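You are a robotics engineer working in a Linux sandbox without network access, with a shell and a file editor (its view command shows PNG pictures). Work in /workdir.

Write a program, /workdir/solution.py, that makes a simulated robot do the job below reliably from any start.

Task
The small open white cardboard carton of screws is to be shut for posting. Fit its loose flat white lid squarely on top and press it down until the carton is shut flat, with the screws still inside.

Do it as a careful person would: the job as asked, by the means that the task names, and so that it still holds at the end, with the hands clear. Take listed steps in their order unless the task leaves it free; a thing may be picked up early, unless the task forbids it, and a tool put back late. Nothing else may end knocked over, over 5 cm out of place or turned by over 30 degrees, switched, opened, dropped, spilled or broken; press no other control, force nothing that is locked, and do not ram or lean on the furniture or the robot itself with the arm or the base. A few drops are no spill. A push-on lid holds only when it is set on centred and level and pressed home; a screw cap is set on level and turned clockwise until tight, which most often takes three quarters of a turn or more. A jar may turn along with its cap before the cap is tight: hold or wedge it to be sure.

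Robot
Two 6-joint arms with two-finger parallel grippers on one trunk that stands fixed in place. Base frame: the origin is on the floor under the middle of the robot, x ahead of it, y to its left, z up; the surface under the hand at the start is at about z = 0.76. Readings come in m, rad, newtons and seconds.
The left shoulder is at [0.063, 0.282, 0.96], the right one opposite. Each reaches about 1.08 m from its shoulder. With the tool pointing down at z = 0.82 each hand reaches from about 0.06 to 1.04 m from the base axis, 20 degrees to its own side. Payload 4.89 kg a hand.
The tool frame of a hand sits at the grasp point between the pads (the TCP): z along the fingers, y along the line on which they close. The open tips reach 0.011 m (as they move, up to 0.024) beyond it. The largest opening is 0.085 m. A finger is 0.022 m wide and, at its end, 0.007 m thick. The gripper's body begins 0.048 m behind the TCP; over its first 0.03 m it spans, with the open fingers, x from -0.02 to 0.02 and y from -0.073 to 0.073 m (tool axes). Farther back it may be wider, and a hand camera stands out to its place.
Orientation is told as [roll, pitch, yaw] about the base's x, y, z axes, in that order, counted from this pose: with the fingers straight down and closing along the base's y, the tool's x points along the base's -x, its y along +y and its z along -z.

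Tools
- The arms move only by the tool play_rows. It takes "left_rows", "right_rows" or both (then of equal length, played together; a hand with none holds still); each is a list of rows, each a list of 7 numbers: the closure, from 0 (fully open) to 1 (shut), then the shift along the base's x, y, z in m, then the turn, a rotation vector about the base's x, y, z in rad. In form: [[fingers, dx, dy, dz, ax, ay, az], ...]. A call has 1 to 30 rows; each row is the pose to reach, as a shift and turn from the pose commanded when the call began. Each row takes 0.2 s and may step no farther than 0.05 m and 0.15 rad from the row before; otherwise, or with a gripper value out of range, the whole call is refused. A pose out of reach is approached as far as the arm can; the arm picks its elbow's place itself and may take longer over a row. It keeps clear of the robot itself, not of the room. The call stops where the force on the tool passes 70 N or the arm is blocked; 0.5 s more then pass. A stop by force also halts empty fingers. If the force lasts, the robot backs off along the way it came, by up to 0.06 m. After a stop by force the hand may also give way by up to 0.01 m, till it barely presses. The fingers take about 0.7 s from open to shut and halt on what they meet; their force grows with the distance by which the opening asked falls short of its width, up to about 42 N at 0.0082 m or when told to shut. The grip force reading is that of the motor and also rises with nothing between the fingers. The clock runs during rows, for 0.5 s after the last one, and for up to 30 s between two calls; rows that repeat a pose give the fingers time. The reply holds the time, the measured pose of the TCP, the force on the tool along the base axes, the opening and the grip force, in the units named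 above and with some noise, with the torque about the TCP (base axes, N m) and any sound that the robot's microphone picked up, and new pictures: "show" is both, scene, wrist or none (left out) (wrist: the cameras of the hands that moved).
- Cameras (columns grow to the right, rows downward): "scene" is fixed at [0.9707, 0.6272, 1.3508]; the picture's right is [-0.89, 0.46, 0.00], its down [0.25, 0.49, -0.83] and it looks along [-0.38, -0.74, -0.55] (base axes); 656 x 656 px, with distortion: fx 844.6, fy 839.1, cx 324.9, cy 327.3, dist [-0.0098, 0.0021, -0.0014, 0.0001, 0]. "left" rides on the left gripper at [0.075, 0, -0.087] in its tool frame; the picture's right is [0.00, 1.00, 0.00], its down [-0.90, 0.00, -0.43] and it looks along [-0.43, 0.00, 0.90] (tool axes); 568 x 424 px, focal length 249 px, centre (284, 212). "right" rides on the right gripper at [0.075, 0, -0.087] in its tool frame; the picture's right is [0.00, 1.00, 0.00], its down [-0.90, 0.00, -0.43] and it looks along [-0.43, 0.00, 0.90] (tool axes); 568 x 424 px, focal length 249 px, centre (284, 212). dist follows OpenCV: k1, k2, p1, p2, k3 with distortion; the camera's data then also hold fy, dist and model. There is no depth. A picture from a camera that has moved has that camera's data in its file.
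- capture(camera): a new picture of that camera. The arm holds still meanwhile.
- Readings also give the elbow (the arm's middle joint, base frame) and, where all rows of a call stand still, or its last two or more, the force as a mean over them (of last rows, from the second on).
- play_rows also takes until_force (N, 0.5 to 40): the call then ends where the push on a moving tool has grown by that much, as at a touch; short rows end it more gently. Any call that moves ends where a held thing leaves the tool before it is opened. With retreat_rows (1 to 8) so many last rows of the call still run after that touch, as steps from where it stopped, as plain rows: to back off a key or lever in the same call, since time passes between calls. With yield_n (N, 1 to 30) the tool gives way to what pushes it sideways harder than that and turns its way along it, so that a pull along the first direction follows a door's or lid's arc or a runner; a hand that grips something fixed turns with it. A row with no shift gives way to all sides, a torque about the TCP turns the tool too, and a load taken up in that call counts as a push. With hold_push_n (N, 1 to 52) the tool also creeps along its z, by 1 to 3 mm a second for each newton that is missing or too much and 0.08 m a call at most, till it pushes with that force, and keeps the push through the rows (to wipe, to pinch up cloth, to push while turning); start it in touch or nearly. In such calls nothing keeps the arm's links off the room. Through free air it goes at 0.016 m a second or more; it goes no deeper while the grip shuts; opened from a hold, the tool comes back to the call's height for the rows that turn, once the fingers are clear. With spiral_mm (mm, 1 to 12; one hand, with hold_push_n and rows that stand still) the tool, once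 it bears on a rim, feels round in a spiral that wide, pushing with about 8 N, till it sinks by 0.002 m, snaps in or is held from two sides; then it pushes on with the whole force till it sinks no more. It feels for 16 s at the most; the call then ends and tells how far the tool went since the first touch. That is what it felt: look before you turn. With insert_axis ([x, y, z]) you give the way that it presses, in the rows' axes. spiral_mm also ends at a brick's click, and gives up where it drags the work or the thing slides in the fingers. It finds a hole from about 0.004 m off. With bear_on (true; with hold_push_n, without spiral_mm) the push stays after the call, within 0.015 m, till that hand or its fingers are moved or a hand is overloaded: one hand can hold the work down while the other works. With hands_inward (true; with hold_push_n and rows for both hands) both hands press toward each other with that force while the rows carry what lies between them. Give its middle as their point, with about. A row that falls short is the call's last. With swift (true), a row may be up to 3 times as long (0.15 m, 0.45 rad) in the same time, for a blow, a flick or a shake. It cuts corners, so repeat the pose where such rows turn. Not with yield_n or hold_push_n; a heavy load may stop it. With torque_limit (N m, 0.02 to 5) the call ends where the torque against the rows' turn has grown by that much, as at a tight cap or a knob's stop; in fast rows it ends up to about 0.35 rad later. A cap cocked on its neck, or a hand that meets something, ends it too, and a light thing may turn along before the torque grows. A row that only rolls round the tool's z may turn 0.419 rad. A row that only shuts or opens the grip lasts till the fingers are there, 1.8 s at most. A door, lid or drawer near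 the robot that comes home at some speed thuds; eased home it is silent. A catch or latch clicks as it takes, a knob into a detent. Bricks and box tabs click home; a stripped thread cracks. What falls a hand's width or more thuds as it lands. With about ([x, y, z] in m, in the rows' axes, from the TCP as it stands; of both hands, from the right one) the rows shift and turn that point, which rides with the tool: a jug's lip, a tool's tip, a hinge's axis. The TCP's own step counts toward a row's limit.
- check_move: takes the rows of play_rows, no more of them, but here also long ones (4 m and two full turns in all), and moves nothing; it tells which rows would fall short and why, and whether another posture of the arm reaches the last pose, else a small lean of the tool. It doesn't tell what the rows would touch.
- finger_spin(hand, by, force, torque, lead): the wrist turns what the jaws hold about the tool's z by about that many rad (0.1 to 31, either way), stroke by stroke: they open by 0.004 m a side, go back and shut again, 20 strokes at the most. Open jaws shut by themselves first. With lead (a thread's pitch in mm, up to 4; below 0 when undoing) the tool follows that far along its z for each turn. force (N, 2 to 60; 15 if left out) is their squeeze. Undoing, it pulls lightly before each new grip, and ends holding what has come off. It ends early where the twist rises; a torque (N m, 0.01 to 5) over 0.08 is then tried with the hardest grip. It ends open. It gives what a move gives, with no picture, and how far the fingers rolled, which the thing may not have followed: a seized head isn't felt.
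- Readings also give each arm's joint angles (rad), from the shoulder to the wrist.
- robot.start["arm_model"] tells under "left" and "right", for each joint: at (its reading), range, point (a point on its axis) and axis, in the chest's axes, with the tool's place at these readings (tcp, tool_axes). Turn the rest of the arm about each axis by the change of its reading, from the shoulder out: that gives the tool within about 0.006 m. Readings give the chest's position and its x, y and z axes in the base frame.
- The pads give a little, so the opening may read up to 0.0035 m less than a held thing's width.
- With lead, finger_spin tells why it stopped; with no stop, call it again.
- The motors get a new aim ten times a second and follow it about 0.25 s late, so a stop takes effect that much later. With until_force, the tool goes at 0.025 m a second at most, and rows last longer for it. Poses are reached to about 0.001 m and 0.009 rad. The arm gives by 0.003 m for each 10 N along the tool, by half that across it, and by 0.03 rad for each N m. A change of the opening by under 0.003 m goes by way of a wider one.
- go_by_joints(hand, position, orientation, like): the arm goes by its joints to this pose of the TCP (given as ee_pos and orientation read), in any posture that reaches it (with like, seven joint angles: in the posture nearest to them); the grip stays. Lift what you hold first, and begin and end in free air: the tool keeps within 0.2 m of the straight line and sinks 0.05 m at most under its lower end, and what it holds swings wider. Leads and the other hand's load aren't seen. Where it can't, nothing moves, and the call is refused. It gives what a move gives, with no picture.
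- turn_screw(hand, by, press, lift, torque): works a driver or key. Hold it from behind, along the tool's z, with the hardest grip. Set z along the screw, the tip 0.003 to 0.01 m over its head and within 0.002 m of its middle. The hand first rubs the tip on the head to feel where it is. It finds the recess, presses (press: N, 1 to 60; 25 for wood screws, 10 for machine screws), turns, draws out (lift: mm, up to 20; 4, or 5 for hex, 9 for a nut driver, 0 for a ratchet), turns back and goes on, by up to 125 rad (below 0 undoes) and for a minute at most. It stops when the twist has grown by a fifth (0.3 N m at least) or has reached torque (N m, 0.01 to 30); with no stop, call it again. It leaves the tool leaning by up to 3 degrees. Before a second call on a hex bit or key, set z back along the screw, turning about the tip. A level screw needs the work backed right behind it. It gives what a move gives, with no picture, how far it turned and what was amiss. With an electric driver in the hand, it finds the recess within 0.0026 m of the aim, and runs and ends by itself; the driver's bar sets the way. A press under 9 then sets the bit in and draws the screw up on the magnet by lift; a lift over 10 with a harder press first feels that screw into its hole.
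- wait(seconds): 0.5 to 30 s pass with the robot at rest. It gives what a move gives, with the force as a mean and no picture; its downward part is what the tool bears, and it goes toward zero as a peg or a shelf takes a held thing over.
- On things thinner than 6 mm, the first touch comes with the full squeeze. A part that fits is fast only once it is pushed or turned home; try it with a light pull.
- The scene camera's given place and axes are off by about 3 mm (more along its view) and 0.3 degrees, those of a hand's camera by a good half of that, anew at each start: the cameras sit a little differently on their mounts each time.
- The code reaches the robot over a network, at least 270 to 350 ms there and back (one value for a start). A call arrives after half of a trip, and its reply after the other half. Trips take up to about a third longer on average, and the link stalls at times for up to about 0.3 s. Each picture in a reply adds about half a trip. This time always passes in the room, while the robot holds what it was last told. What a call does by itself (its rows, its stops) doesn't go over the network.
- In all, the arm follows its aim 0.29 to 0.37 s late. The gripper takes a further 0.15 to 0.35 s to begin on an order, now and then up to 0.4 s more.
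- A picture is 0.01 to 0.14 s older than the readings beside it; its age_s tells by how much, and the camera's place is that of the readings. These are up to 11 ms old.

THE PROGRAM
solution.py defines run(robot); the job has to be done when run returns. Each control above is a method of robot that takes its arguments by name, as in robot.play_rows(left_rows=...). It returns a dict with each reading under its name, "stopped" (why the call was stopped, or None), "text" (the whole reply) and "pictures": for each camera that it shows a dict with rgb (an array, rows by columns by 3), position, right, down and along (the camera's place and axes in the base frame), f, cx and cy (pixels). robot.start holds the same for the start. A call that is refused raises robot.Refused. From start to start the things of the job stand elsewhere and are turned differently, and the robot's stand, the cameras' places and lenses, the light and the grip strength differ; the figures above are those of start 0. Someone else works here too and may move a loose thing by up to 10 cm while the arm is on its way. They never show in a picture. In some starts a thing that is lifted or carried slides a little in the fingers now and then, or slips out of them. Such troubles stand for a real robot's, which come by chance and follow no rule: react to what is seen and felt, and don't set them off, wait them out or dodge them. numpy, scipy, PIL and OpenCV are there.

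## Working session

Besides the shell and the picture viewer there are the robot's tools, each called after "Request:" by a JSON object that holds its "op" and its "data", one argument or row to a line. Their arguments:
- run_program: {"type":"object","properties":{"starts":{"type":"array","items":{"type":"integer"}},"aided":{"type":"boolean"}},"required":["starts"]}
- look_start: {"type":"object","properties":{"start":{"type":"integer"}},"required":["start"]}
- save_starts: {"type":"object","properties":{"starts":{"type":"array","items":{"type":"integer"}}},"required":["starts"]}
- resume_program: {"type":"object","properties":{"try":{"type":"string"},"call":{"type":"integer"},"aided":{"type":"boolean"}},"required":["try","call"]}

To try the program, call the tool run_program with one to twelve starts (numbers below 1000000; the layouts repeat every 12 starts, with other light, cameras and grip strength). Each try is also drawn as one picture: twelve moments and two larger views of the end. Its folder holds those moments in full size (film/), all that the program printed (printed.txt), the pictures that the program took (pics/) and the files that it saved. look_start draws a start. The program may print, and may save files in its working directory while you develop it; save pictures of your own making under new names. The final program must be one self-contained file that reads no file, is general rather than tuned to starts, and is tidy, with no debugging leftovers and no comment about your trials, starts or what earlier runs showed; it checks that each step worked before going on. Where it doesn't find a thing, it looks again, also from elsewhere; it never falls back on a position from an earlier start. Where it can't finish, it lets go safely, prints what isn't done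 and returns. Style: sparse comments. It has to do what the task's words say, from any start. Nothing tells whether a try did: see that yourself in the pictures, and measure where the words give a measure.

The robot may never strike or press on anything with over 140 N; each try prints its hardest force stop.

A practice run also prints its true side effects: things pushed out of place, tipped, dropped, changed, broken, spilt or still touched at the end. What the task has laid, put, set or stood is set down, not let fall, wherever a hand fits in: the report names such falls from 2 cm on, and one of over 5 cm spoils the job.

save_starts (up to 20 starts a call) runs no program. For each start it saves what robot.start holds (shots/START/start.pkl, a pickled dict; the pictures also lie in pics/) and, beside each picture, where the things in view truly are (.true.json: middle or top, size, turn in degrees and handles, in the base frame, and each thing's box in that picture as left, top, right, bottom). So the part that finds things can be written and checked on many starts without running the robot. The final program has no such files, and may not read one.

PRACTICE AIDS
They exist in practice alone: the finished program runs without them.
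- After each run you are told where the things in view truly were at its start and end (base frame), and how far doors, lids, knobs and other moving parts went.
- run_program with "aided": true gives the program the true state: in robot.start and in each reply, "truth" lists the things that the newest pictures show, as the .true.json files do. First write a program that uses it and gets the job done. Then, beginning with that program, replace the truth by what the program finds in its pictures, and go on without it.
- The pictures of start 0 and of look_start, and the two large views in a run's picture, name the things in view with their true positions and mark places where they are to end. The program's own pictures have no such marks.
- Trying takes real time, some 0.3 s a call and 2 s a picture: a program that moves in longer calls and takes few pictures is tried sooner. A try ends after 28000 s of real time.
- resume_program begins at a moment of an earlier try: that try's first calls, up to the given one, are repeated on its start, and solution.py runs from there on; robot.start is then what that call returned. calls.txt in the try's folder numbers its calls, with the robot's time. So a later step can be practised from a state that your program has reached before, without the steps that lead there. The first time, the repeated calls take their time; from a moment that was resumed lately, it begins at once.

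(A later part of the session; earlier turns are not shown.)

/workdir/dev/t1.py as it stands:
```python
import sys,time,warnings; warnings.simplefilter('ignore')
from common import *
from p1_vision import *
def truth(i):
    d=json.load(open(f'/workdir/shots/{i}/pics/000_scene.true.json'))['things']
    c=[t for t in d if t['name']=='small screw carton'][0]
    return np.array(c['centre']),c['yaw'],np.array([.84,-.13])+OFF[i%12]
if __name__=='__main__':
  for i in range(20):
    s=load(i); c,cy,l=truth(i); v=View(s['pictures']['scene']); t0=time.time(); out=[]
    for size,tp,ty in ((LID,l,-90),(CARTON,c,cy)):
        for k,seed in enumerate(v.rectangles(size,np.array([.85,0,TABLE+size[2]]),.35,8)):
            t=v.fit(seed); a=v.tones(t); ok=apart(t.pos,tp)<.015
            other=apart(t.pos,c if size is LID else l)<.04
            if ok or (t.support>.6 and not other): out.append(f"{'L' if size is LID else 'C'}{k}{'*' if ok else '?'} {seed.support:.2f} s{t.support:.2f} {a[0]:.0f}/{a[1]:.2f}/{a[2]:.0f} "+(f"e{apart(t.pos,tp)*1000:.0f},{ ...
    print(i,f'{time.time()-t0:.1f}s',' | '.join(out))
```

```bash
cd /workdir; cat dev/p3_job.py; cat dev/dbg.py; cat dev/e_pick.py
```

```text
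def fingertip(rot, width=0.0):
    """From the TCP to the lowest edge of fingers that are upright or tilted forward."""
    return rot.apply([-0.011, 0, -tip_length(width)])


def overhang(pos, rot):
    """How far the hand's body reaches toward the tall things at the back of the bench."""
    body = np.vstack([grid((-0.02, 0.02), (-0.05, 0.05), (0.05,)), grid((0.05, -0.09), (-0.03, 0.03), (0.08,)),
                      grid((-0.045, 0.045), (-0.045, 0.045), (0.16,))])
    return max(0.0, (pos + rot.apply(body))[:, 0].max() - FREE_X - 0.06)


# ---------------------------------------------------------------- the job

class Unfinished(Exception):
    pass


class Job:
    def __init__(self, robot):
        self.robot = robot
        self.hands = [Hand(robot, "right"), Hand(robot, "left")]
        self.worker = self.hands[0]
        self.bench = Bench()
        self.lid = self.carton = None
        self.joined = False

    def use(self, hand):
        for other in self.hands:
            if other is not hand:
                other.park()
        hand.withdraw()
        return hand

    def survey(self, hand):
        view = hand.look()
        self.bench.add(view)
        return view

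    def inspect(self, point):
        """Look at a place from above, or from a stand-off if it lies far out."""
        near = point[1] * self.worker.sign > -0.22
        hand = self.use(next(h for h in self.hands if (h is self.worker) == near))
        for share in np.linspace(0, 1.6, 17):
            pos, rot = np.array([point[0] - 0.14 * share, point[1], FREE_Z]), lean(0, 0.44 * share)
            if pos[0] <= FREE_X and hand.slack(pos, rot) > 0.015:
                break
        hand.opening = OPEN
        hand.go(np.minimum(pos, [FREE_X, 1, 1]), rot)
        return self.survey(hand)

    def leads(self, size):
        """Further places to try: what the scene camera suggests, then the whole bench."""
        for hand in self.hands:
            hand.park()
        scene = View(self.robot.capture(camera="scene")["pictures"]["scene"])
        yield from (thing.pos for thing in scene.search(size, Bench.CENTRE, 0.38)[:3])
        yield from grid((0.98, 0.78, 0.6), (0.0, -0.15, -0.3, 0.15, 0.3))

    def find(self, size, guesses):
        for guess in chain(guesses, self.leads(size)):
            for _ in range(3):
                found = self.inspect(guess).search(size, guess, 0.15)
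                if not found:
                    break
                thing = found[0]
                if thing.seen > 0.9 and thing.support > 0.75 and apart(thing.pos, guess) < 0.03:
                    return thing
                guess = thing.pos
        raise Unfinished(f"the {'lid' if size is LID else 'open carton'} was not found")

    def calibrate(self):
        hand, sightings = self.worker, []
        base = np.array([min(self.lid.pos[0], FREE_X - 0.02), self.lid.pos[1], FREE_Z])
        for shift, yaw in (([-0.06, -0.02, 0], -1.5), ([0, 0, 0.09], 0), ([0, 0.08, 0], 0.9)):
            hand.go(base + shift, lean(yaw))
            view = self.survey(hand)
            lid = view.fit(self.lid, spans=(0.008, 0.004, 0.002))
            if view.shows(lid):
                sightings.append((hand.rot, view.eye, lid))
        if len(sightings) > 1:
            hand.calibrate(sightings)

    def free_spots(self, thing, other):
        """Places where the worker can handle a thing upright, and what each costs."""
        spots = grid(np.arange(0.55, FREE_X - 0.015, 0.01), np.arange(-0.35, 0.35, 0.01), (TABLE + thing.size[2],))
        spots = spots[(self.worker.slack(spots + 0.1 * UP) > 0.03) & (other.gap(spots) > 0.075)]
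        return spots, 6 * self.bench.clutter(spots, 0.05, [thing]) + apart(spots, thing.pos)

    def detour(self, hand, start, goal):
        """A way point that leads a low load round what lies on the bench."""
        middle = (start + goal) / 2
        vias = middle + grid(*[np.arange(-5, 6) * 0.02] * 2)
        slack = min(0.02, hand.slack(middle, hand.aim_rot))
        vias = vias[(vias[:, 0] <= max(FREE_X, middle[0])) & (hand.slack(vias, hand.aim_rot) >= slack - 1e-6)]
        cost = 0
        for end in (start, goal):
            clutter = self.bench.clutter(np.linspace(end, vias, 15), 0.042, [self.lid, self.carton])
            cost = cost + apart(vias, end) * (1 + 25 * clutter.mean(0))
        return vias[np.argmin(cost)]

    def upright_reach(self, thing):
        return thing.pos[0] < FREE_X + 0.02 and self.worker.slack(thing.pos + 0.05 * UP) > 0.022

    def wall_grasps(self):
        """Ways to pinch a wall of the carton, as (cost, hand, TCP place, heading, tilt)."""
        carton, depth = self.carton, 0.0095
        for hand, quarter, side, tilt in product(self.hands, range(4), (1, -1), np.radians([0, 20, 33, 45, 48])):
            heading = wrap(carton.yaw + quarter * np.pi / 2)
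            length, width = CARTON[quarter % 2], CARTON[1 - quarter % 2]
            rot = lean(heading, tilt)
            corner = [WALL + 0.005 + depth * np.tan(tilt) - length / 2, side * (width - WALL) / 2, -depth]
            pos = carton.pos + lean(heading).apply(corner) - fingertip(rot)
            slack = min(hand.slack(pos, rot), hand.slack(pos + 0.02 * UP, rot))
            if abs(heading) > 1.7 or slack < 0.002:
                continue
            camera = pos + rot.apply([-0.09, 0, 0.09])
            cost = (10 * overhang(pos, rot) + 5 * max(0.0, 0.03 - slack) + 0.1 * tilt + 0.1 * abs(heading)
                    + 0.05 * (hand is not self.worker))
            if camera[2] < TABLE + 0.045:
                cost += 0.5 * self.bench.clutter(camera, 0.035, [self.lid])
            yield cost, hand, pos, heading, tilt

    def fetch(self):
        """Bring the carton, held by a wall, to where the lid can be set on from above."""
        grasps = list(self.wall_grasps())
        if not grasps:
            raise Unfinished("the carton is out of reach")
        _, hand, pos, heading, tilt = min(grasps, key=lambda grasp: grasp[0])
        rot = lean(heading, tilt)
        offset = lean(-heading).apply(pos - self.carton.pos)
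        spots, costs = self.free_spots(self.carton, self.lid)
        camera = spots + offset + lean(0, tilt).apply([-0.09, 0, 0.09])
        costs += 0.8 * apart(spots, self.lid.pos)
        costs += 2 * self.bench.clutter(camera, 0.04, [self.lid]) * (camera[:, 2] < TABLE + 0.045)
        spot = spots[np.argmin(costs)]

        self.use(hand).opening = 0.02
        entry = at_height(pos + 0.13 * rot.apply(UP), FREE_Z)
        if not (hand.go(np.minimum(entry, [FREE_X, 1, 1]), rot) and hand.go(entry) and hand.go(pos + 0.017 * UP)):
            return [self.carton.pos]
        hand.look()
        if hand.touch(0.017):
            return [self.carton.pos]
        hand.grip(0.0)
        goal = spot + offset + 0.018 * UP
        hand.move(pos + 0.012 * UP, step=0.004)
        hand.look()
        hand.move([at_height(self.detour(hand, self.carton.pos + offset, goal), goal[2]), goal], lean(0, tilt), step=0.015)
        hand.look()
        hand.touch(hand.aim[2] - (spot + offset)[2] + 0.001, force=2.0)
        hand.grip(0.016)
        return [hand.pos - lean(hand.rot.as_euler("ZYX")[0]).apply(offset), self.carton.pos]

    def drag(self):
        """Slide the lid with a fingertip to where it can be picked up."""
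        lid = self.lid
        spots, costs = self.free_spots(lid, self.carton)
        costs += 6 * self.bench.clutter(np.linspace(lid.pos, spots, 12), 0.036, [lid]).mean(0)
        way = at_height(spots[np.argmin(costs + (apart(spots, lid.pos) < 0.02))] - lid.pos, 0)
        points = lid.world(grid((-0.018, 0, 0.018), (-0.011, 0, 0.011)))
        point = points[np.argmin(apart(points, lid.pos + 0.012 * way / np.linalg.norm(way)) + 5 * points[:, 2])]
        options = []
        for hand, tilt in product(self.hands, np.radians([10, 20, 33, 45])):
            rot = lean(0, tilt)
            pos = point - fingertip(rot)
            if min(hand.slack(pos, rot), hand.slack(pos + way, rot)) > 0.008:
                options.append((10 * overhang(pos, rot) + 0.1 * tilt + 0.2 * (hand is not self.worker), hand, pos, rot))
        if not options:
            raise Unfinished("the lid is out of reach")
        _, hand, pos, rot = min(options, key=lambda option: option[0])
        self.use(hand).opening = 0.0
        entry = at_height(pos + 0.13 * rot.apply(UP), FREE_Z)
        if (hand.go(np.minimum(entry, [FREE_X, 1, 1]), rot) and hand.go(entry) and hand.go(pos + 0.02 * UP)
                and hand.touch(0.026 + lid.rise)):
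            hand.move(hand.aim - 0.001 * UP)
            hand.move(hand.aim + way, step=0.005, guard=15.0)
        return [lid.pos + at_height(hand.pos - pos, 0), lid.pos]

    def held(self, view, expected):
        """The lid in the worker's fingers, or None if it isn't there."""
        lid = view.fit(expected, height=True, tilt=True, spans=(0.009, 0.005, 0.003, 0.002))
        return lid if lid.support > 0.6 and abs(lid.pos[2] - expected.pos[2]) < 0.008 else None

    def pick(self):
        """Take the lid by its long edges; the lid as it hangs in the fingers, or None."""
        hand, lid = self.use(self.worker), self.lid
        heading = min((h for h in wrap(lid.yaw + np.array([0, np.pi])) if abs(h) < 1.8),
                      key=lambda h: abs(h - wrap(self.carton.yaw, np.pi)))
        hand.opening = 0.056
        tip = tip_length(hand.opening)
        above = np.array([min(lid.pos[0], FREE_X), lid.pos[1], FREE_Z])
        if not (hand.go(above, lean(heading)) and hand.go(lid.pos + (tip + 0.02) * UP)):
            return None
        lid = hand.look().fit(lid)
        if lid.support < 0.7:
            return None
        hand.settle(at_height(lid.pos, hand.aim[2]), lean(heading + wrap(lid.yaw - heading, np.pi)))
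        hand.touch(0.026)
        if hand.pos[2] - tip > lid.pos[2] + (0.003 if lid.rise > 0.001 else -0.001):
            return None
        # A harder squeeze would spring the thin card out of the fingers.
        hand.grip(LID[1] - 0.001)
        start = hand.pos
        hand.move(hand.aim + max(0.008, 0.024 - lid.rise) * UP, step=0.004)
        return self.held(hand.look(), replace(lid, pos=lid.pos + hand.pos - start))

    def carry(self, lid, pos, yaw, via=False):
        """Bring the held lid to a pose; the lid as then seen, or None, and the picture."""
        hand = self.worker
        start, start_rot = hand.pos, hand.rot
        heading = start_rot.as_euler("ZYX")[0]
        turn = min((t for t in wrap(yaw - lid.yaw, np.pi) + np.array([0, np.pi, -np.pi]) if abs(heading + t) < 1.95), key=abs)
        goal, rot = pos - lean(turn).apply(lid.pos - start), lean(heading + turn)
        if not via or hand.move([self.detour(hand, start, goal), goal], rot, step=0.015):
            hand.settle(goal, rot)
        moved = hand.rot * start_rot.inv()
        view = hand.look()
        return self.held(view, replace(lid, pos=hand.pos + moved.apply(lid.pos - start), rot=moved * lid.rot)), view

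    def place(self, lid):
        hand, carton = self.worker, self.carton
        lid, view = self.carry(lid, at_height(carton.pos, lid.pos[2]), carton.yaw, via=True)
        if lid:
            lid, view = self.carry(lid, lid.pos + hand.rot.apply([0.016, 0, 0]), carton.yaw)
        if not lid:
            return
        view.hide(lid.corners(), 4)
        carton = view.fit(carton)
        self.carton = carton
        lid, view = self.carry(lid, at_height(carton.pos, lid.pos[2] - 0.003), carton.yaw)
        lid, view = self.carry(lid, at_height(carton.pos, lid.pos[2] + 0.7983 - hand.pos[2]), carton.yaw)
        hand.grip(0.056)

    def press(self):
        hand = self.use(self.worker)
        hand.opening = 0.0
        flat = TABLE + CARTON[2] + LID[2] + tip_length(0)
        hand.go(at_height(self.lid.pos, FREE_Z), lean(wrap(self.lid.yaw, np.pi)))
        hand.go(at_height(self.lid.pos, flat + 0.008))
        hand.touch(0.012)
        hand.touch(0.012, force=15.0, step=0.001)
        hand.move(at_height(hand.aim, flat + 0.006))
        hand.touch(0.012)

    def shut(self):
        scene = View(self.robot.start["pictures"]["scene"])
        lid_places, carton_places = ([t.pos for t in scene.search(size, Bench.CENTRE, 0.38)[:2]] for size in (LID, CARTON))
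        self.lid = self.find(LID, lid_places)
        self.calibrate()
        self.lid = self.find(LID, [self.lid.pos])
        for _ in range(3):
            self.carton = self.find(CARTON, carton_places)
            if self.upright_reach(self.carton):
                break
            carton_places = self.fetch()
        for _ in range(3):
            self.lid = self.find(LID, [self.lid.pos])
            lid = self.pick()
            if lid:
                break
        self.place(lid)
        self.lid = self.find(LID, [self.carton.pos])
        self.press()
        self.lid = self.find(LID, [self.carton.pos])


def run(robot):
    job = Job(robot)
    try:
        job.shut()
    except (Unfinished, robot.Refused) as reason:
        print(f"The carton is not shut: {reason}")
    for hand in job.hands:
        hand.park()


import pickle as _pk, traceback as _tb, time as _time
_LOOKS=[]; _OUT=[]; _S={}
def _f(x):
    if isinstance(x,Thing): return f"<{'L' if x.size is LID else 'C'} {x.pos[0]:.4f},{x.pos[1]:.4f} r{x.rise*1000:.1f} y{np.degrees(x.yaw):.1f} t{np.degrees(x.tilt):.1f} s{x.support:.2f} v{x.seen:.2f}>"
    if isinstance(x,View): return 'view'
    if isinstance(x,Hand): return x.side
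    if isinstance(x,Rot): return 'R'+str(np.round(x.as_euler('ZYX',degrees=True),1))
    if x is LID: return 'LID'
    if x is CARTON: return 'CARTON'
    if isinstance(x,(list,tuple)): return '('+' '.join(_f(y) for y in x)+')'
    return str(np.round(x,4)) if isinstance(x,(np.ndarray,float)) else str(x)
def note(*a):
    _OUT.append(' '.join(_f(x) for x in a)); open('out.txt','w').write('\n'.join(_OUT)+'\n')
def _truth(tr):
    return ' '.join(f"{'L' if 'lid' in t['name'] else 'C'}{t['centre']}y{t.get('yaw')}"+(f"t{t['tilt']}" if t.get('tilt') else '') for t in (tr or []) if 'carton' in t['name'])
class _Spy:
    def __init__(s,r): s._r=r; s.start=r.start; s.Refused=r.Refused; s.last=r.start; s.n=0; s.truth=r.start.get('truth')
    def __getattr__(s,name):
        f=getattr(s._r,name)
        def call(**kw):
            r=f(**kw); s.n+=1
            if r.get('truth'): s.truth=r['truth']
            if name=='capture':
                d=dict(call=s.n,camera=kw['camera'],pic=r['pictures'][kw['camera']],truth=r.get('truth'),reply={k:v for k,v in s.last.items() if k not in('pictures','truth','text')},mount=_S.get('mount'))
                _pk.dump(d,open('look%03d.pkl'%s.n,'wb')); note('     ',s.n,'look',kw['camera'],_truth(r.get('truth')))
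            else:
                s.last=r; side='left' if 'left_rows' in kw else 'right'
                note('        ',s.n,f"t{r['t']:.0f}",side[0],np.array(r[side+'_ee_pos']),np.round(np.degrees(r[side+'_orientation']),1),'w',r[side+'_width'],'g',r[side+'_grasp_force'],'F',r[side+'_force'],('STOP '+r['stopped'][:70]) if r['stopped'] else '',('HEARD '+str(r['heard'])) if r.get('heard') else '')
            return r
        return call
def _trace(cls,name,enter=True):
    f=getattr(cls,name,None)
    if f is None: return
    def g(self,*a,**k):
        if enter: note('>',name,*a)
        r=f(self,*a,**k); note('<' if enter else '   =',name,r)
        if name=='calibrate' and cls is Hand: _S['mount']=self.mount.copy(); note('   mount',self.mount*1000,self.calibrated)
        return r
    setattr(cls,name,g)
for _n in 'find fetch drag pick place press lay_down hook'.split(): _trace(Job,_n)
for _n in 'held detour rim'.split(): _trace(Job,_n,False)
_trace(View,'search',False); _trace(Hand,'calibrate',False)
_run=run
def run(robot):
    _S['spy']=_Spy(robot)
    try: _run(_S['spy'])
    except Exception: note(_tb.format_exc()); raise


def run(robot):
    out=[]
    h=Hand(robot,'right'); rng=np.random.default_rng(2)
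    def lid(): 
        t=[t for t in h.reply['truth'] if t['name']=='screw carton lid'][0]; return np.array(t['centre']),np.radians(t['yaw']),t.get('tilt')
    scene=View(robot.start['pictures']['scene']); home=scene.search(LID,Bench.CENTRE,.38)[0].pos
    h.opening=.056; h.go(at_height(home,.88),lean(-np.pi/2)); robot.capture(camera='right'); h.move(at_height(home,.79),step=.02)
    V={'G':(.056,.046,.006,6),'H':(.056,.046,0.001,6),'I':(.056,.0445,.004,8),'J':(.056,.042,.004,10),'L':(.056,.0455,.006,1),'M':(.056,.0455,.004,16)}
    st=lambda: (h.reply['stopped'] or '')[11:50].replace('(right hand)','')
    for rep in range(6):
      for name,(o,w,press,n) in V.items():
        p,yaw,_=lid(); yaw=wrap(yaw+np.pi/2,np.pi)-np.pi/2; e=rng.uniform(-1,1,2)
        h.opening=o; h.move(at_height(p,.788)+[e[0]*.001,0,0],lean(yaw+e[1]*.012)); 
        h.touch(.02); z0=h.pos[2]
        rows=[[1-(o+(w-o)*(k+1)/n)/OPEN,0,0,-press,0,0,0] for k in range(n)]
        rows=[[1-o/OPEN,0,0,-press,0,0,0]]*2+rows+rows[-1:]*3
        h.reply=robot.play_rows(right_rows=rows); h.opening=w; h.aim=h.pos if h.reply['stopped'] else h.aim-press*UP
        g=f"z{z0:.4f}>{h.pos[2]:.4f} w{h.reading('width')} g{h.reading('grasp_force')} F{h.reading('force')[2]} {st()}"
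        ok=h.move([at_height(h.aim,.795),at_height(home,.795)+[.02,0,0],at_height(home,.795)],lean(-np.pi/2),step=.005); h.aim=h.pos
        q,_,tl=lid(); out.append(f"{name} {'OK' if q[2]>.766 and ok else 'FAIL'} {g} -> w{h.reading('width')} g{h.reading('grasp_force')} {np.round((q-h.pos)*1000,1)} t{tl} {st()}")
        open('out.txt','w').write('\n'.join(out)+'\n')
        if ok and q[2]>.766: h.move(at_height(h.aim,.7825),step=.005)
        h.grip(.056)
    h.withdraw()
```

View /workdir/start0/pics/000_scene.png

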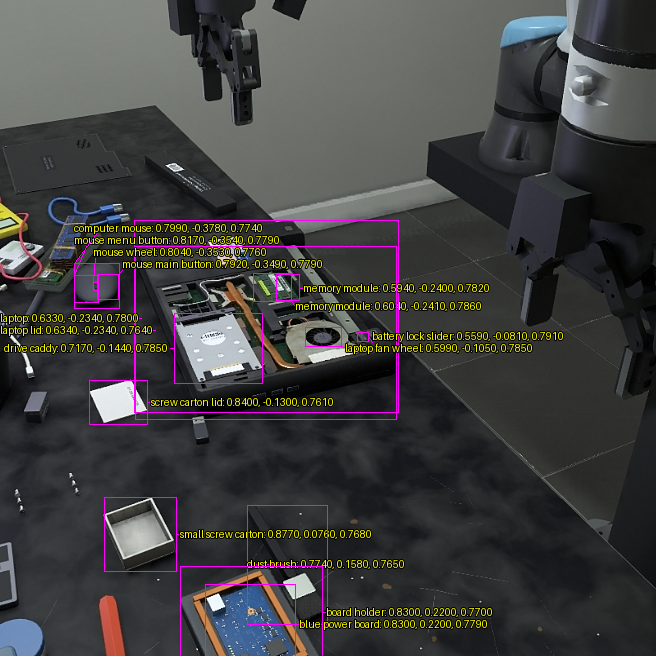

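```bash
cd /workdir; ls runs runs/009 runs/009/* | head -60; cat dev/lg.sh; cat dev/lk.py; cat dev/t2.py; cat dev/t7.py; cat dev/common.py
```

```text
runs:
002_start10
003_start3
004_start3
005_start3
006_start3
007_start10
008_start1
008_start11
008_start22
008_start24
008_start26
008_start4
008_start5
008_start7
009_start0
009_start1
009_start11
009_start2
009_start5
009_start7
010_start0
010_start11
010_start2
011_start0
011_start11
011_start3
# lg.sh DIR FROMPATTERN TOPATTERN
sed -n "/$2/,/$3/p" /workdir/runs/$1/out.txt | sed 's/  */ /g; s/STOP stopped in row \([0-9]*\) ([a-z]* hand):/STOP\1/; s/the force on the tool changed.*by as m[a-z ]*/force /' | cut -c1-170
# lk.py COLS SCALE [crop=l,t,r,b] DIR:n,n ...
import sys,pickle,cv2,numpy as np,os
if os.path.exists('/tmp/a.png'): os.remove('/tmp/a.png')
cols,sc=int(sys.argv[1]),float(sys.argv[2]); ims=[]; crop=(0,0,568,424)
for a in sys.argv[3:]:
    if a.startswith('crop='): crop=eval(a[5:]); continue
    d,ns=a.split(':')
    for n in ns.split(','):
        im=np.array(pickle.load(open(f'/workdir/runs/{d}/look{int(n):03d}.pkl','rb'))['pic']['rgb'],np.uint8)
        im=cv2.resize(im,(568,424))[crop[1]:crop[3],crop[0]:crop[2]]
        im=cv2.resize(im,None,fx=sc,fy=sc,interpolation=cv2.INTER_CUBIC); cv2.putText(im,f'{d}:{n}',(4,14),0,.45,(255,255,0)); ims.append(im)
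while len(ims)%cols: ims.append(ims[0]*0)
cv2.imwrite('/tmp/a.png',np.vstack([np.hstack(ims[i:i+cols]) for i in range(0,len(ims),cols)])[...,::-1])
import sys,pickle,glob,warnings; warnings.simplefilter('ignore')
src=open('p1_vision.py').read()+open('p2_hand.py').read()
exec(src)
from common import load,OFF
class Fake:
    def __init__(s,start): s.start=start
    def capture(s,camera): return {'pictures':{camera:s.d['pic']}}
def view_of(f,mount=None,cal=False):
    d=pickle.load(open(f,'rb')); r=Fake(load(0)); r.d=d
    h=Hand(r,d['camera']); h.reply=d['reply']; h.calibrated=cal
    if mount is not None: h.mount=mount
    return h.look(),h,d
def draw(v,things=()):
    im=np.clip(v.rgb,0,255).astype(np.uint8).copy()
    c,_=cv2.findContours((v.clear<.5).astype(np.uint8),cv2.RETR_LIST,cv2.CHAIN_APPROX_NONE); cv2.drawContours(im,c,-1,(255,0,255),1)
    for t in things:
        for p in v.project(t.world(outline(t.size)[0])): cv2.circle(im,tuple(np.round(p).astype(int).tolist()),0,(255,0,0) if t.size is LID else (0,160,0),-1)
    return im
if __name__=='__main__':
    ims=[]
    for s in (1,22):
      for k in (0,1,2,4,5,6):
        v,h,d=view_of(f'../runs/008_start{s}/look00{k}.pkl'); ims.append(draw(v))
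    cv2.imwrite('/tmp/a.png',np.vstack([np.hstack(ims[i:i+3]) for i in range(0,12,3)])[...,::-1])
    print(d['keys']); print([ (t['name'],t.get('centre')) for t in d['truth']] if d['truth'] else None)
from t3 import *
for s in (1,4,5,7,11,22,24,26):
    for k in range(7):
        v,h,d=view_of(f'../runs/008_start{s}/look00{k}.pkl'); out=[]; t0=time.time()
        for size,name in ((LID,'screw carton lid'),(CARTON,'small screw carton')):
            tp,ty=tr(d,name)
            for t in v.search(size,h.pos+[.05,0,0],.25):
                ok=tp is not None and apart(t.pos,tp)<.02
                if not ok: out.append(f"{'L' if size is LID else 'C'}? {t.pos.round(3)} t{np.degrees(t.tilt):.0f} s{t.support:.2f} v{t.seen:.2f} {np.round(v.tones(t),2)}")
        if out: print(s,k,f'{time.time()-t0:.1f}',*out)
import t1
for i in range(20):
    c,cy,l=t1.truth(i); v=View(load(i)['pictures']['scene'])
    print(i,[[round(float(apart(t.pos,np.r_[p[:2],0])),3) for t in v.search(size,Bench.CENTRE,.38)] for size,p in((LID,l),(CARTON,c))])
import numpy as np, pickle, json, cv2
OFF={0:(0,0),1:(0,.05),2:(-.05,.05),3:(-.05,.05),4:(-.05,.05),5:(0,.1),6:(0,.05),7:(-.05,.05),8:(0,.05),9:(0,.05),10:(0,.05),11:(-.05,.05)}
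def load(i): return pickle.load(open(f'/workdir/shots/{i}/start.pkl','rb'))
def ray(p,u,v):
    x=(u-p['cx'])/p['f']; y=(v-p['cy'])/p.get('fy',p['f'])
    d=np.array(p['right'])*x+np.array(p['down'])*y+np.array(p['along'])
    return np.array(p['position'],float), d/np.linalg.norm(d)
def tri(rays):
    A=np.zeros((3,3));b=np.zeros(3)
    for o,d in rays:
        M=np.eye(3)-np.outer(d,d);A+=M;b+=M@o
    x=np.linalg.solve(A,b)
    return x,[np.linalg.norm(np.cross(x-o,d)) for o,d in rays]ls: cannot access 'runs/009': No such file or directory
ls: cannot access 'runs/009/*': No such file or directory
```

```bash
cd /workdir/dev; bash lg.sh 009_start0 '> pick' 'XXXX' | head -70
```

```text
> pick
 31 t56 r [ 0.8401 -0.1299 0.88 ] [ 0. -0.1 89.9] w 0.0559 g 0.0 F (0.3 -0.4 0.7) 
 32 t61 r [ 0.8401 -0.1292 0.8017] [ 0. -0.1 89.9] w 0.0559 g 0.0 F (-0.2 0.0 0.5) 
 33 look right C[0.839, -0.009, 0.768]y-90.0 L[0.84, -0.13, 0.761]y-90.0
 34 t62 r [ 0.8402 -0.1292 0.802 ] [ 0. -0.1 89.9] w 0.0559 g 0.0 F (-0.3 0.4 0.0) 
 35 t66 r [ 0.8405 -0.1283 0.7798] [ 0. -0.1 89.9] w 0.0559 g 0.0 F (0.1 0.4 -0.2) STOP14 force 
 36 t68 r [ 0.8407 -0.1284 0.7816] [ 0.1 -0.1 89.9] w 0.0473 g 0.8 F (0.5 -0.2 2.6) 
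 37 t70 r [ 0.8401 -0.1291 0.8035] [ 0. -0.1 89.9] w 0.0473 g 0.0 F (0.2 -0.2 0.4) 
 38 look right C[0.839, -0.009, 0.768]y-90.0 L[0.84, -0.131, 0.761]y-90.0
 = held None
< pick None
> find LID ([ 0.8402 -0.1302 0.7624])
 39 t73 r [ 0.8407 -0.1294 0.8812] [ 0. -0.1 89.9] w 0.0473 g 0.1 F (0.8 0.9 0.5) 
 40 t76 r [ 0.8392 -0.1318 0.8805] [ 0. -0.1 0.2] w 0.0852 g 0.1 F (0.5 -0.3 0.4) 
 41 look right C[0.839, -0.009, 0.768]y-90.0 L[0.84, -0.131, 0.761]y-90.0
 = search (<L 0.8403,-0.1307 r0.0 y90.2 t0.0 s1.00 v1.00>)
< find <L 0.8403,-0.1307 r0.0 y90.2 t0.0 s1.00 v1.00>
> pick
 42 t80 r [ 0.8395 -0.1318 0.8803] [ 0.1 0. 90.5] w 0.0557 g 0.1 F (-1.4 0.3 0.9) 
 43 t84 r [ 0.8405 -0.1319 0.8019] [ 0.1 0. 90.4] w 0.0557 g 0.1 F (0.4 -1.1 0.0) 
 44 look right C[0.839, -0.009, 0.768]y-90.0 L[0.84, -0.131, 0.761]y-90.0
 45 t86 r [ 0.8411 -0.131 0.8019] [ 0.1 0. 90.4] w 0.0557 g 0.0 F (-1.0 -1.1 0.4) 
 46 t88 r [ 0.8392 -0.13 0.8019] [ 0.1 0. 89.9] w 0.0557 g 0.0 F (0.5 1.4 0.7) 
 47 t89 r [ 0.8402 -0.1295 0.8022] [-0.4 0.3 89.9] w 0.0557 g 0.1 F (-0.7 -0.6 0.0) 
 48 t90 r [ 0.8394 -0.129 0.802 ] [ 0.1 0. 89.9] w 0.0557 g 0.0 F (0.9 -0.2 -0.6) 
 49 t94 r [ 0.8393 -0.1297 0.7797] [ 0.1 0. 89.9] w 0.0557 g 0.2 F (0.1 -0.6 -0.6) STOP14 force 
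 50 t95 r [ 0.8393 -0.1295 0.7815] [ 0. 0. 89.9] w 0.0475 g 1.1 F (-1.1 -0.2 3.0) 
 51 t98 r [ 0.8391 -0.1291 0.8043] [ 0.1 0. 89.9] w 0.0475 g 1.2 F (-0.4 -0.1 -0.1) 
 52 look right C[0.839, -0.009, 0.768]y-90.0 L[0.839, -0.13, 0.784]y-90.0
 = held <L 0.8391,-0.1301 r24.0 y90.0 t0.1 s1.00 v0.66>
< pick <L 0.8391,-0.1301 r24.0 y90.0 t0.1 s1.00 v0.66>
> place <L 0.8391,-0.1301 r24.0 y90.0 t0.1 s1.00 v0.66>
 = detour [ 0.8395 -0.0688 0.8043]
 53 t102 r [ 0.8409 -0.0073 0.8051] [ 0.1 0. 89.9] w 0.0475 g 1.4 F (-0.2 -0.1 0.5) 
 54 t103 r [ 0.841 -0.0073 0.8051] [ 0.1 0. 89.9] w 0.0475 g 1.0 F (-0.5 -0.4 0.7) 
 55 t104 r [ 0.8393 -0.0088 0.804 ] [ 0.1 0. 89.9] w 0.0475 g 0.8 F (-0.7 0.3 0.3) 
 56 t106 r [ 0.8397 -0.0081 0.8038] [ 0.1 0. 89.9] w 0.0475 g 1.5 F (0.1 -1.0 -0.4) 
 57 t107 r [ 0.8397 -0.0082 0.8039] [ 0.1 0. 89.9] w 0.0475 g 1.3 F (-0.9 0.3 -0.2) 
 58 look right C[0.839, -0.009, 0.768]y-90.0 L[0.84, -0.009, 0.784]y-90.0
 = held <L 0.8400,-0.0092 r23.6 y90.0 t0.4 s1.00 v0.66>
 59 t109 r [0.8393 0.0086 0.8048] [ 0.1 0. 89.9] w 0.0475 g 1.4 F (-0.1 0.3 0.1) 
 60 t110 r [0.8401 0.0079 0.8031] [ 0.1 0. 89.9] w 0.0475 g 1.3 F (-0.2 -0.8 -0.2) 
 61 t112 r [0.8402 0.008 0.8042] [ 0.1 0. 89.9] w 0.0475 g 0.9 F (0.1 -0.9 -0.3) 
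 62 t113 r [0.8397 0.007 0.8041] [ 0.1 0. 89.9] w 0.0475 g 1.1 F (-0.4 0.6 -0.2) 
 63 look right C[0.839, -0.009, 0.768]y-90.0 L[0.84, 0.006, 0.784]y-90.0
 = held <L 0.8398,0.0059 r24.0 y90.0 t0.4 s1.00 v0.66>
 64 t115 r [ 0.8391 -0.0083 0.8012] [ 0.1 0. 89.9] w 0.0475 g 1.1 F (0.2 -0.2 0.8) 
 65 t116 r [ 0.8401 -0.008 0.801 ] [ 0.1 0. 89.9] w 0.0475 g 1.1 F (-0.4 -0.1 -0.1) 
 66 t118 r [ 0.8388 -0.0083 0.8012] [ 0.1 0. 89.9] w 0.0475 g 1.5 F (-0.3 -0.4 0.4) 
 67 t119 r [ 0.8396 -0.0088 0.8011] [ 0.1 0. 89.9] w 0.0475 g 1.5 F (0.2 0.1 -0.1) 
 68 look right C[0.839, -0.008, 0.768]y-90.0 L[0.84, -0.01, 0.781]y-90.0
 = held <L 0.8395,-0.0101 r20.9 y90.1 t0.4 s1.00 v0.66>
 69 t121 r [ 0.8392 -0.0075 0.799 ] [ 0.1 0. 89.9] w 0.0475 g 1.4 F (0.3 1.2 0.1) 
 70 t122 r [ 0.8397 -0.0087 0.7985] [ 0.1 0. 89.9] w 0.0475 g 1.1 F (0.4 0.2 0.1) 
 71 t123 r [ 0.8396 -0.0085 0.7982] [ 0. 0. 89.9] w 0.0475 g 1.4 F (-0.2 0.7 1.7) 
 72 look right C[0.839, -0.009, 0.768]y-90.0 L[0.84, -0.01, 0.778]y-90.0
 = held <L 0.8397,-0.0096 r18.3 y90.1 t0.3 s1.00 v0.66>
 73 t126 r [ 0.8393 -0.0088 0.7978] [-0.2 -0.4 89.9] w 0.0563 g 0.1 F (0.0 0.2 0.7) 
< place None
> find LID ([ 0.8396 -0.0094 0.776 ])
 74 t128 r [ 0.8391 -0.0073 0.8799] [-0.2 -0.4 89.9] w 0.0563 g 0.1 F (0.0 -0.4 -0.5) 
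 75 t131 r [ 0.8392 -0.0094 0.88 ] [-0.2 -0.2 0. ] w 0.0851 g 0.0 F (1.3 0.5 -0.5) 
 76 look right C[0.839, -0.009, 0.768]y-90.0 L[0.839, -0.009, 0.778]y-90.0
 = search (<L 0.8392,-0.0094 r19.0 y90.0 t0.2 s1.00 v1.00> <L 0.8392,-0.0094 r19.0 y90.0 t0.2 s1.00 v1.00> <L 0.8392,-0.0094 r19.0 y90.0 t0.2 s1.00 v1.00> <L 0.8507,0.001
< find <L 0.8392,-0.0094 r19.0 y90.0 t0.2 s1.00 v1.00>
> press
 77 t136 r [ 0.8384 -0.0089 0.8802] [ 0.1 -0.2 -89.7] w 0.0 g 33.9 F (-0.5 0.0 0.6) 
 78 t139 r [ 0.8385 -0.0084 0.8103] [ 0.1 -0.2 -89.7] w 0.0 g 33.5 F (0.1 -0.3 0.7) 
 79 t142 r [ 0.8387 -0.0084 0.8033] [ 0.1 -0.2 -89.7] w 0.0 g 31.7 F (0.4 -0.3 1.6) STOP7 force 
 80 t145 r [ 0.8395 -0.0085 0.802 ] [ 0.1 -0.2 -89.7] w 0.0 g 31.8 F (-0.7 0.0 2.4) STOP13 force HEARD snap
```

```bash
cd /workdir/dev; bash lg.sh 009_start11 '> fetch' '< place' | head -80; cat t3.py | head -30; ls ../runs/009_start11 | head -50; cat ../runs/009_start11/printed.txt | head
```

```text
> fetch
 14 t26 r [0.87 0.0021 0.8802] [ 0.2 -48.2 27.2] w 0.02 g 0.0 F (-0.8 0.4 0.6) 
 15 t27 r [0.8742 0.0021 0.8801] [ 0.2 -48.1 27.2] w 0.02 g 0.0 F (0.2 0.5 -0.7) 
 16 t33 r [0.9603 0.0459 0.8078] [ 0.2 -48.1 27.2] w 0.02 g 0.1 F (-0.6 0.5 -0.1) 
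 17 look right C[0.989, 0.028, 0.768]y117.0
 18 t36 r [0.9604 0.0462 0.7901] [ 0.2 -48.1 27.2] w 0.02 g 0.0 F (-0.3 0.1 -0.5) 
 19 t38 r [0.9604 0.0463 0.7901] [ 0.2 -48.1 27.2] w 0.0018 g 30.7 F (0.2 0.1 -0.8) 
 20 t40 r [0.9606 0.0463 0.8025] [ 0.2 -48.1 27.2] w 0.0018 g 30.5 F (0.1 0.7 0.0) 
 21 look right C[0.989, 0.028, 0.78]y117.0
 = detour [ 0.863 -0.0419 0.7996]
 22 t45 r [0.7946 0.0589 0.8081] [ 0.1 -48. 0. ] w 0.0018 g 30.3 F (-0.5 0.1 0.9) 
 23 look right C[0.812, 0.03, 0.78]y90.0t8 L[0.79, -0.08, 0.761]y-90.0
 24 t48 r [0.7944 0.0589 0.7983] [ 0.1 -48. 0. ] w 0.0018 g 30.7 F (0.1 0.7 -0.4) STOP8 force 
 25 t50 r [0.7945 0.0589 0.7986] [ 0.1 -48. 0. ] w 0.0159 g 0.0 F (0.3 -0.5 0.0) 
< fetch ([0.8103 0.0299 0.784 ] [0.9876 0.0281 0.776 ])
> find CARTON ([0.8103 0.0299 0.784 ] [0.9876 0.0281 0.776 ])
 26 t52 r [0.7196 0.0588 0.8803] [ 0.1 -48.1 0. ] w 0.0159 g 0.1 F (0.5 0.8 -0.6) 
 27 t55 r [0.8097 0.0294 0.8805] [ 0.2 0.1 -0.2] w 0.0852 g 0.1 F (-0.5 -0.2 -0.5) 
 28 look right C[0.812, 0.03, 0.768]y90.0 L[0.79, -0.08, 0.761]y-90.0
 = search (<C 0.8115,0.0300 r0.0 y90.1 t0.0 s1.00 v1.00>)
< find <C 0.8115,0.0300 r0.0 y90.1 t0.0 s1.00 v1.00>
> find LID ([ 0.7902 -0.0801 0.7624])
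 29 t57 r [ 0.7903 -0.0799 0.8802] [ 0.2 0. -0.2] w 0.0852 g 0.1 F (-0.7 0.4 0.8) 
 30 look right C[0.812, 0.03, 0.768]y90.0 L[0.79, -0.08, 0.761]y-90.0
 = search (<L 0.7900,-0.0798 r0.0 y90.0 t0.0 s1.00 v1.00>)
< find <L 0.7900,-0.0798 r0.0 y90.0 t0.0 s1.00 v1.00>
> pick
 31 t61 r [ 0.7903 -0.0801 0.8806] [ 0. 0. -90.] w 0.0565 g 0.1 F (0.7 0.1 -1.8) 
 32 t65 r [ 0.7899 -0.0802 0.8023] [ 0. 0. -90.] w 0.0565 g 0.1 F (-0.1 0.5 0.7) 
 33 look right C[0.812, 0.03, 0.768]y90.0 L[0.79, -0.08, 0.761]y-90.0
 34 t67 r [ 0.7898 -0.0802 0.8024] [ 0. 0.1 -90. ] w 0.0565 g 0.1 F (-0.5 -0.4 0.5) 
 35 t69 r [ 0.7907 -0.0796 0.8024] [ 0. 0. -90.] w 0.0565 g 0.0 F (0.5 0.5 0.0) 
 36 t72 r [ 0.7911 -0.0796 0.7795] [ 0. 0. -90.] w 0.0565 g 0.1 F (0.2 0.2 1.0) STOP14 force 
 37 t78 r [ 0.7913 -0.0793 0.7815] [ 0.1 0.1 -90. ] w 0.0473 g 0.4 F (-0.8 0.1 3.4) 
 38 t81 r [ 0.791 -0.0794 0.8033] [ 0. 0. -90.] w 0.0476 g 0.0 F (0.2 -0.7 -0.2) 
 39 look right C[0.812, 0.03, 0.768]y90.0 L[0.791, -0.08, 0.761]y-89.0
 = held None
< pick None
> find LID ([ 0.79 -0.0798 0.7624])
 40 t84 r [ 0.791 -0.0805 0.8799] [ 0. 0. -90.] w 0.0476 g 0.1 F (0.3 -0.6 0.3) 
 41 t87 r [ 0.7902 -0.0796 0.8797] [0.1 0. 0.3] w 0.0852 g 0.0 F (0.2 -0.8 -0.4) 
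 42 look right C[0.812, 0.03, 0.768]y90.0 L[0.791, -0.08, 0.761]y-89.0
 = search (<L 0.7910,-0.0800 r0.0 y90.7 t0.0 s1.00 v1.00>)
< find <L 0.7910,-0.0800 r0.0 y90.7 t0.0 s1.00 v1.00>
> pick
 43 t92 r [ 0.7903 -0.0797 0.8804] [ 0. 0. -89.] w 0.0564 g 0.1 F (0.1 -1.0 -0.1) 
 44 t96 r [ 0.7904 -0.0804 0.8018] [ 0. 0. -88.9] w 0.0564 g 0.0 F (0.1 0.0 0.0) 
 45 look right C[0.812, 0.03, 0.768]y90.0 L[0.791, -0.08, 0.761]y-89.0
 46 t98 r [ 0.7916 -0.0796 0.8021] [ 0. 0. -88.9] w 0.0564 g 0.0 F (-1.5 -0.5 -0.5) 
 47 t99 r [ 0.7917 -0.0796 0.8022] [ 0. 0. -89.5] w 0.0564 g 0.1 F (-0.6 1.6 0.7) 
 48 t102 r [ 0.7915 -0.0798 0.7796] [ 0. 0. -89.5] w 0.0564 g 0.2 F (-0.1 0.0 0.9) STOP14 force 
 49 t104 r [ 0.7918 -0.0796 0.7813] [ 0. 0. -89.5] w 0.0478 g 1.6 F (-0.3 0.4 3.1) 
 50 t107 r [ 0.7909 -0.0797 0.8037] [ 0. 0. -89.5] w 0.0478 g 1.2 F (0.3 -1.7 0.0) 
 51 look right C[0.812, 0.03, 0.768]y90.0 L[0.791, -0.08, 0.784]y-89.0
 = held <L 0.7911,-0.0812 r19.9 y90.6 t0.3 s1.00 v0.67>
< pick <L 0.7911,-0.0812 r19.9 y90.6 t0.3 s1.00 v0.67>
> place <L 0.7911,-0.0812 r19.9 y90.6 t0.3 s1.00 v0.67>
 = detour [ 0.8011 -0.0241 0.8037]
 52 t110 r [0.8108 0.0314 0.8034] [ -0.1 -0.1 -89.9] w 0.0478 g 0.7 F (-0.3 0.8 -1.3) 
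 53 t112 r [0.8109 0.0312 0.8037] [ 0. -0.1 -89.9] w 0.0478 g 1.1 F (-0.3 -0.6 -0.5) 
 54 look right C[0.812, 0.03, 0.768]y90.0 L[0.811, 0.031, 0.783]y-90.0
 = held <L 0.8113,0.0298 r19.9 y90.2 t0.2 s1.00 v0.67>
 55 t114 r [0.8107 0.015 0.8037] [ 0. -0.1 -89.9] w 0.0478 g 0.4 F (-0.3 -0.1 -0.2) 
 56 look right C[0.812, 0.03, 0.768]y90.0 L[0.811, 0.015, 0.784]y-90.0
 = held <L 0.8110,0.0137 r19.9 y90.2 t0.2 s1.00 v0.67>
 57 t116 r [0.8129 0.0323 0.8005] [ -0.1 -0.1 -84.1] w 0.0478 g 1.3 F (-0.7 -0.6 0.6) 
 58 t117 r [0.8143 0.0331 0.8005] [ -0.1 -0.1 -84.1] w 0.0478 g 0.6 F (-1.4 -0.4 0.3) 
 59 t118 r [0.8134 0.0326 0.801 ] [ 0.1 0.4 -84.6] w 0.0478 g 0.6 F (-0.4 0.1 -0.3) 
 60 t120 r [0.8144 0.0324 0.8005] [ -0.1 -0.1 -84.1] w 0.0478 g 1.1 F (0.7 0.0 -0.2) 
 61 look right C[0.812, 0.03, 0.768]y90.0 L[0.814, 0.032, 0.781]y-84.0
 = held <L 0.8147,0.0309 r16.9 y96.1 t0.4 s1.00 v0.70>
 62 t122 r [0.8138 0.0328 0.7979] [ -0.1 -0.1 -84.1] w 0.0478 g 0.9 F (-0.3 -0.1 -0.5) 
 63 t123 r [0.8136 0.0327 0.7989] [ -0.1 -0.1 -84.6] w 0.0478 g 1.1 F (-0.1 0.3 -0.1) 
 64 t124 r [0.8137 0.0336 0.7977] [ -0.1 -0.1 -84.6] w 0.0478 g 1.2 F (0.3 -0.4 0.0) 
 65 t126 r [0.8144 0.0327 0.799 ] [ 0.1 0.4 -84.1] w 0.0478 g 0.7 F (-0.2 -1.0 1.0) 
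 66 look right C[0.812, 0.03, 0.768]y90.0 L[0.814, 0.033, 0.779]y-84.0t1
 = held <L 0.8147,0.0314 r14.9 y95.9 t0.5 s1.00 v0.69>
 67 t128 r [0.8144 0.0327 0.7989] [ 0.1 0.4 -84.1] w 0.0562 g 0.0 F (-0.2 -0.6 -0.1) 
< place None
from t2 import *
import time
def tr(d,name):
    t=[t for t in d['truth'] if t['name']==name]
    return (np.array(t[0]['centre']),t[0]['yaw']) if t else (None,None)
if __name__=='__main__':
  for s in (1,4,5,7,11,22,24,26):
    print('start',s)
    for k in range(7):
        v,h,d=view_of(f'../runs/008_start{s}/look00{k}.pkl'); out=[]
        for size,name in ((LID,'screw carton lid'),(CARTON,'small screw carton')):
            tp,ty=tr(d,name)
            if tp is None: continue
            for j,seed in enumerate(v.rectangles(size,at_height(tp,TABLE+size[2]),.07,1)):
                t=v.fit(seed); a=v.tones(t)
                out.append(f"{'L' if size is LID else 'C'} {seed.support:.2f} s{t.support:.2f} v{t.seen:.2f} {a[0]:.0f}/{a[1]:.2f}/{a[2]:.0f} e{np.round((t.pos-tp)[:2]*1000,1)},{wrap(np.degrees(t.yaw)-ty,180):.1f}")
        print(' ',k,' | '.join(out))
calls.txt
film
film.png
look003.pkl
look005.pkl
look007.pkl
look009.pkl
look011.pkl
look013.pkl
look017.pkl
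look021.pkl
look023.pkl
look028.pkl
look030.pkl
look033.pkl
look039.pkl
look042.pkl
look045.pkl
look051.pkl
look054.pkl
look056.pkl
look061.pkl
look066.pkl
look070.pkl
look079.pkl
out.txt
pics
printed.txt
solution.py
```

```bash
cd /workdir/dev; python3 lk.py 3 1.0 009_start11:28,51,56,61,70,79; sed -n '/> press/,$p' ../runs/009_start0/out.txt | sed 's/  */ /g' | cut -c1-200
```

```text
> press
 77 t136 r [ 0.8384 -0.0089 0.8802] [ 0.1 -0.2 -89.7] w 0.0 g 33.9 F (-0.5 0.0 0.6) 
 78 t139 r [ 0.8385 -0.0084 0.8103] [ 0.1 -0.2 -89.7] w 0.0 g 33.5 F (0.1 -0.3 0.7) 
 79 t142 r [ 0.8387 -0.0084 0.8033] [ 0.1 -0.2 -89.7] w 0.0 g 31.7 F (0.4 -0.3 1.6) STOP stopped in row 7 (right hand): the force on the tool changed by as muc 
 80 t145 r [ 0.8395 -0.0085 0.802 ] [ 0.1 -0.2 -89.7] w 0.0 g 31.8 F (-0.7 0.0 2.4) STOP stopped in row 13 (right hand): the force on the tool changed by as mu HEARD snap
 81 t146 r [ 0.8388 -0.0097 0.8072] [ 0.1 -0.2 -89.7] w 0.0 g 33.8 F (0.2 -0.9 0.4) 
 82 t148 r [ 0.839 -0.0093 0.8021] [ 0.1 -0.2 -89.7] w 0.0 g 31.9 F (0.4 0.3 1.9) STOP stopped in row 6 (right hand): the force on the tool changed by as muc 
< press None
> find LID ([ 0.8396 -0.0094 0.776 ])
 83 t150 r [ 0.8402 -0.0084 0.8805] [ 0.1 -0.2 -89.7] w 0.0 g 33.8 F (0.4 0.6 -1.0) 
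 84 t154 r [ 0.8392 -0.0094 0.8805] [-0.3 0. 0. ] w 0.0854 g 0.1 F (-1.0 -0.1 0.6) 
 85 look right C[0.84, -0.01, 0.768]y-90.0 L[0.84, -0.01, 0.777]y-90.0
 = search (<L 0.8398,-0.0099 r17.8 y89.9 t0.2 s1.00 v1.00> <L 0.8399,-0.0099 r17.8 y90.0 t0.1 s1.00 v1.00> <L 0.8398,-0.0099 r17.8 y90.0 t0.2 s1.00 v1.00> <L 0.8514,0.0011 r-8.7 y1.9 t13.3 s0.77 v1.00
< find <L 0.8398,-0.0099 r17.8 y89.9 t0.2 s1.00 v1.00>
 86 t159 r [ 0.4999 -0.4195 1.05 ] [0. 0.2 0. ] w 0.0854 g 0.0 F (-0.1 0.6 0.4) 
```

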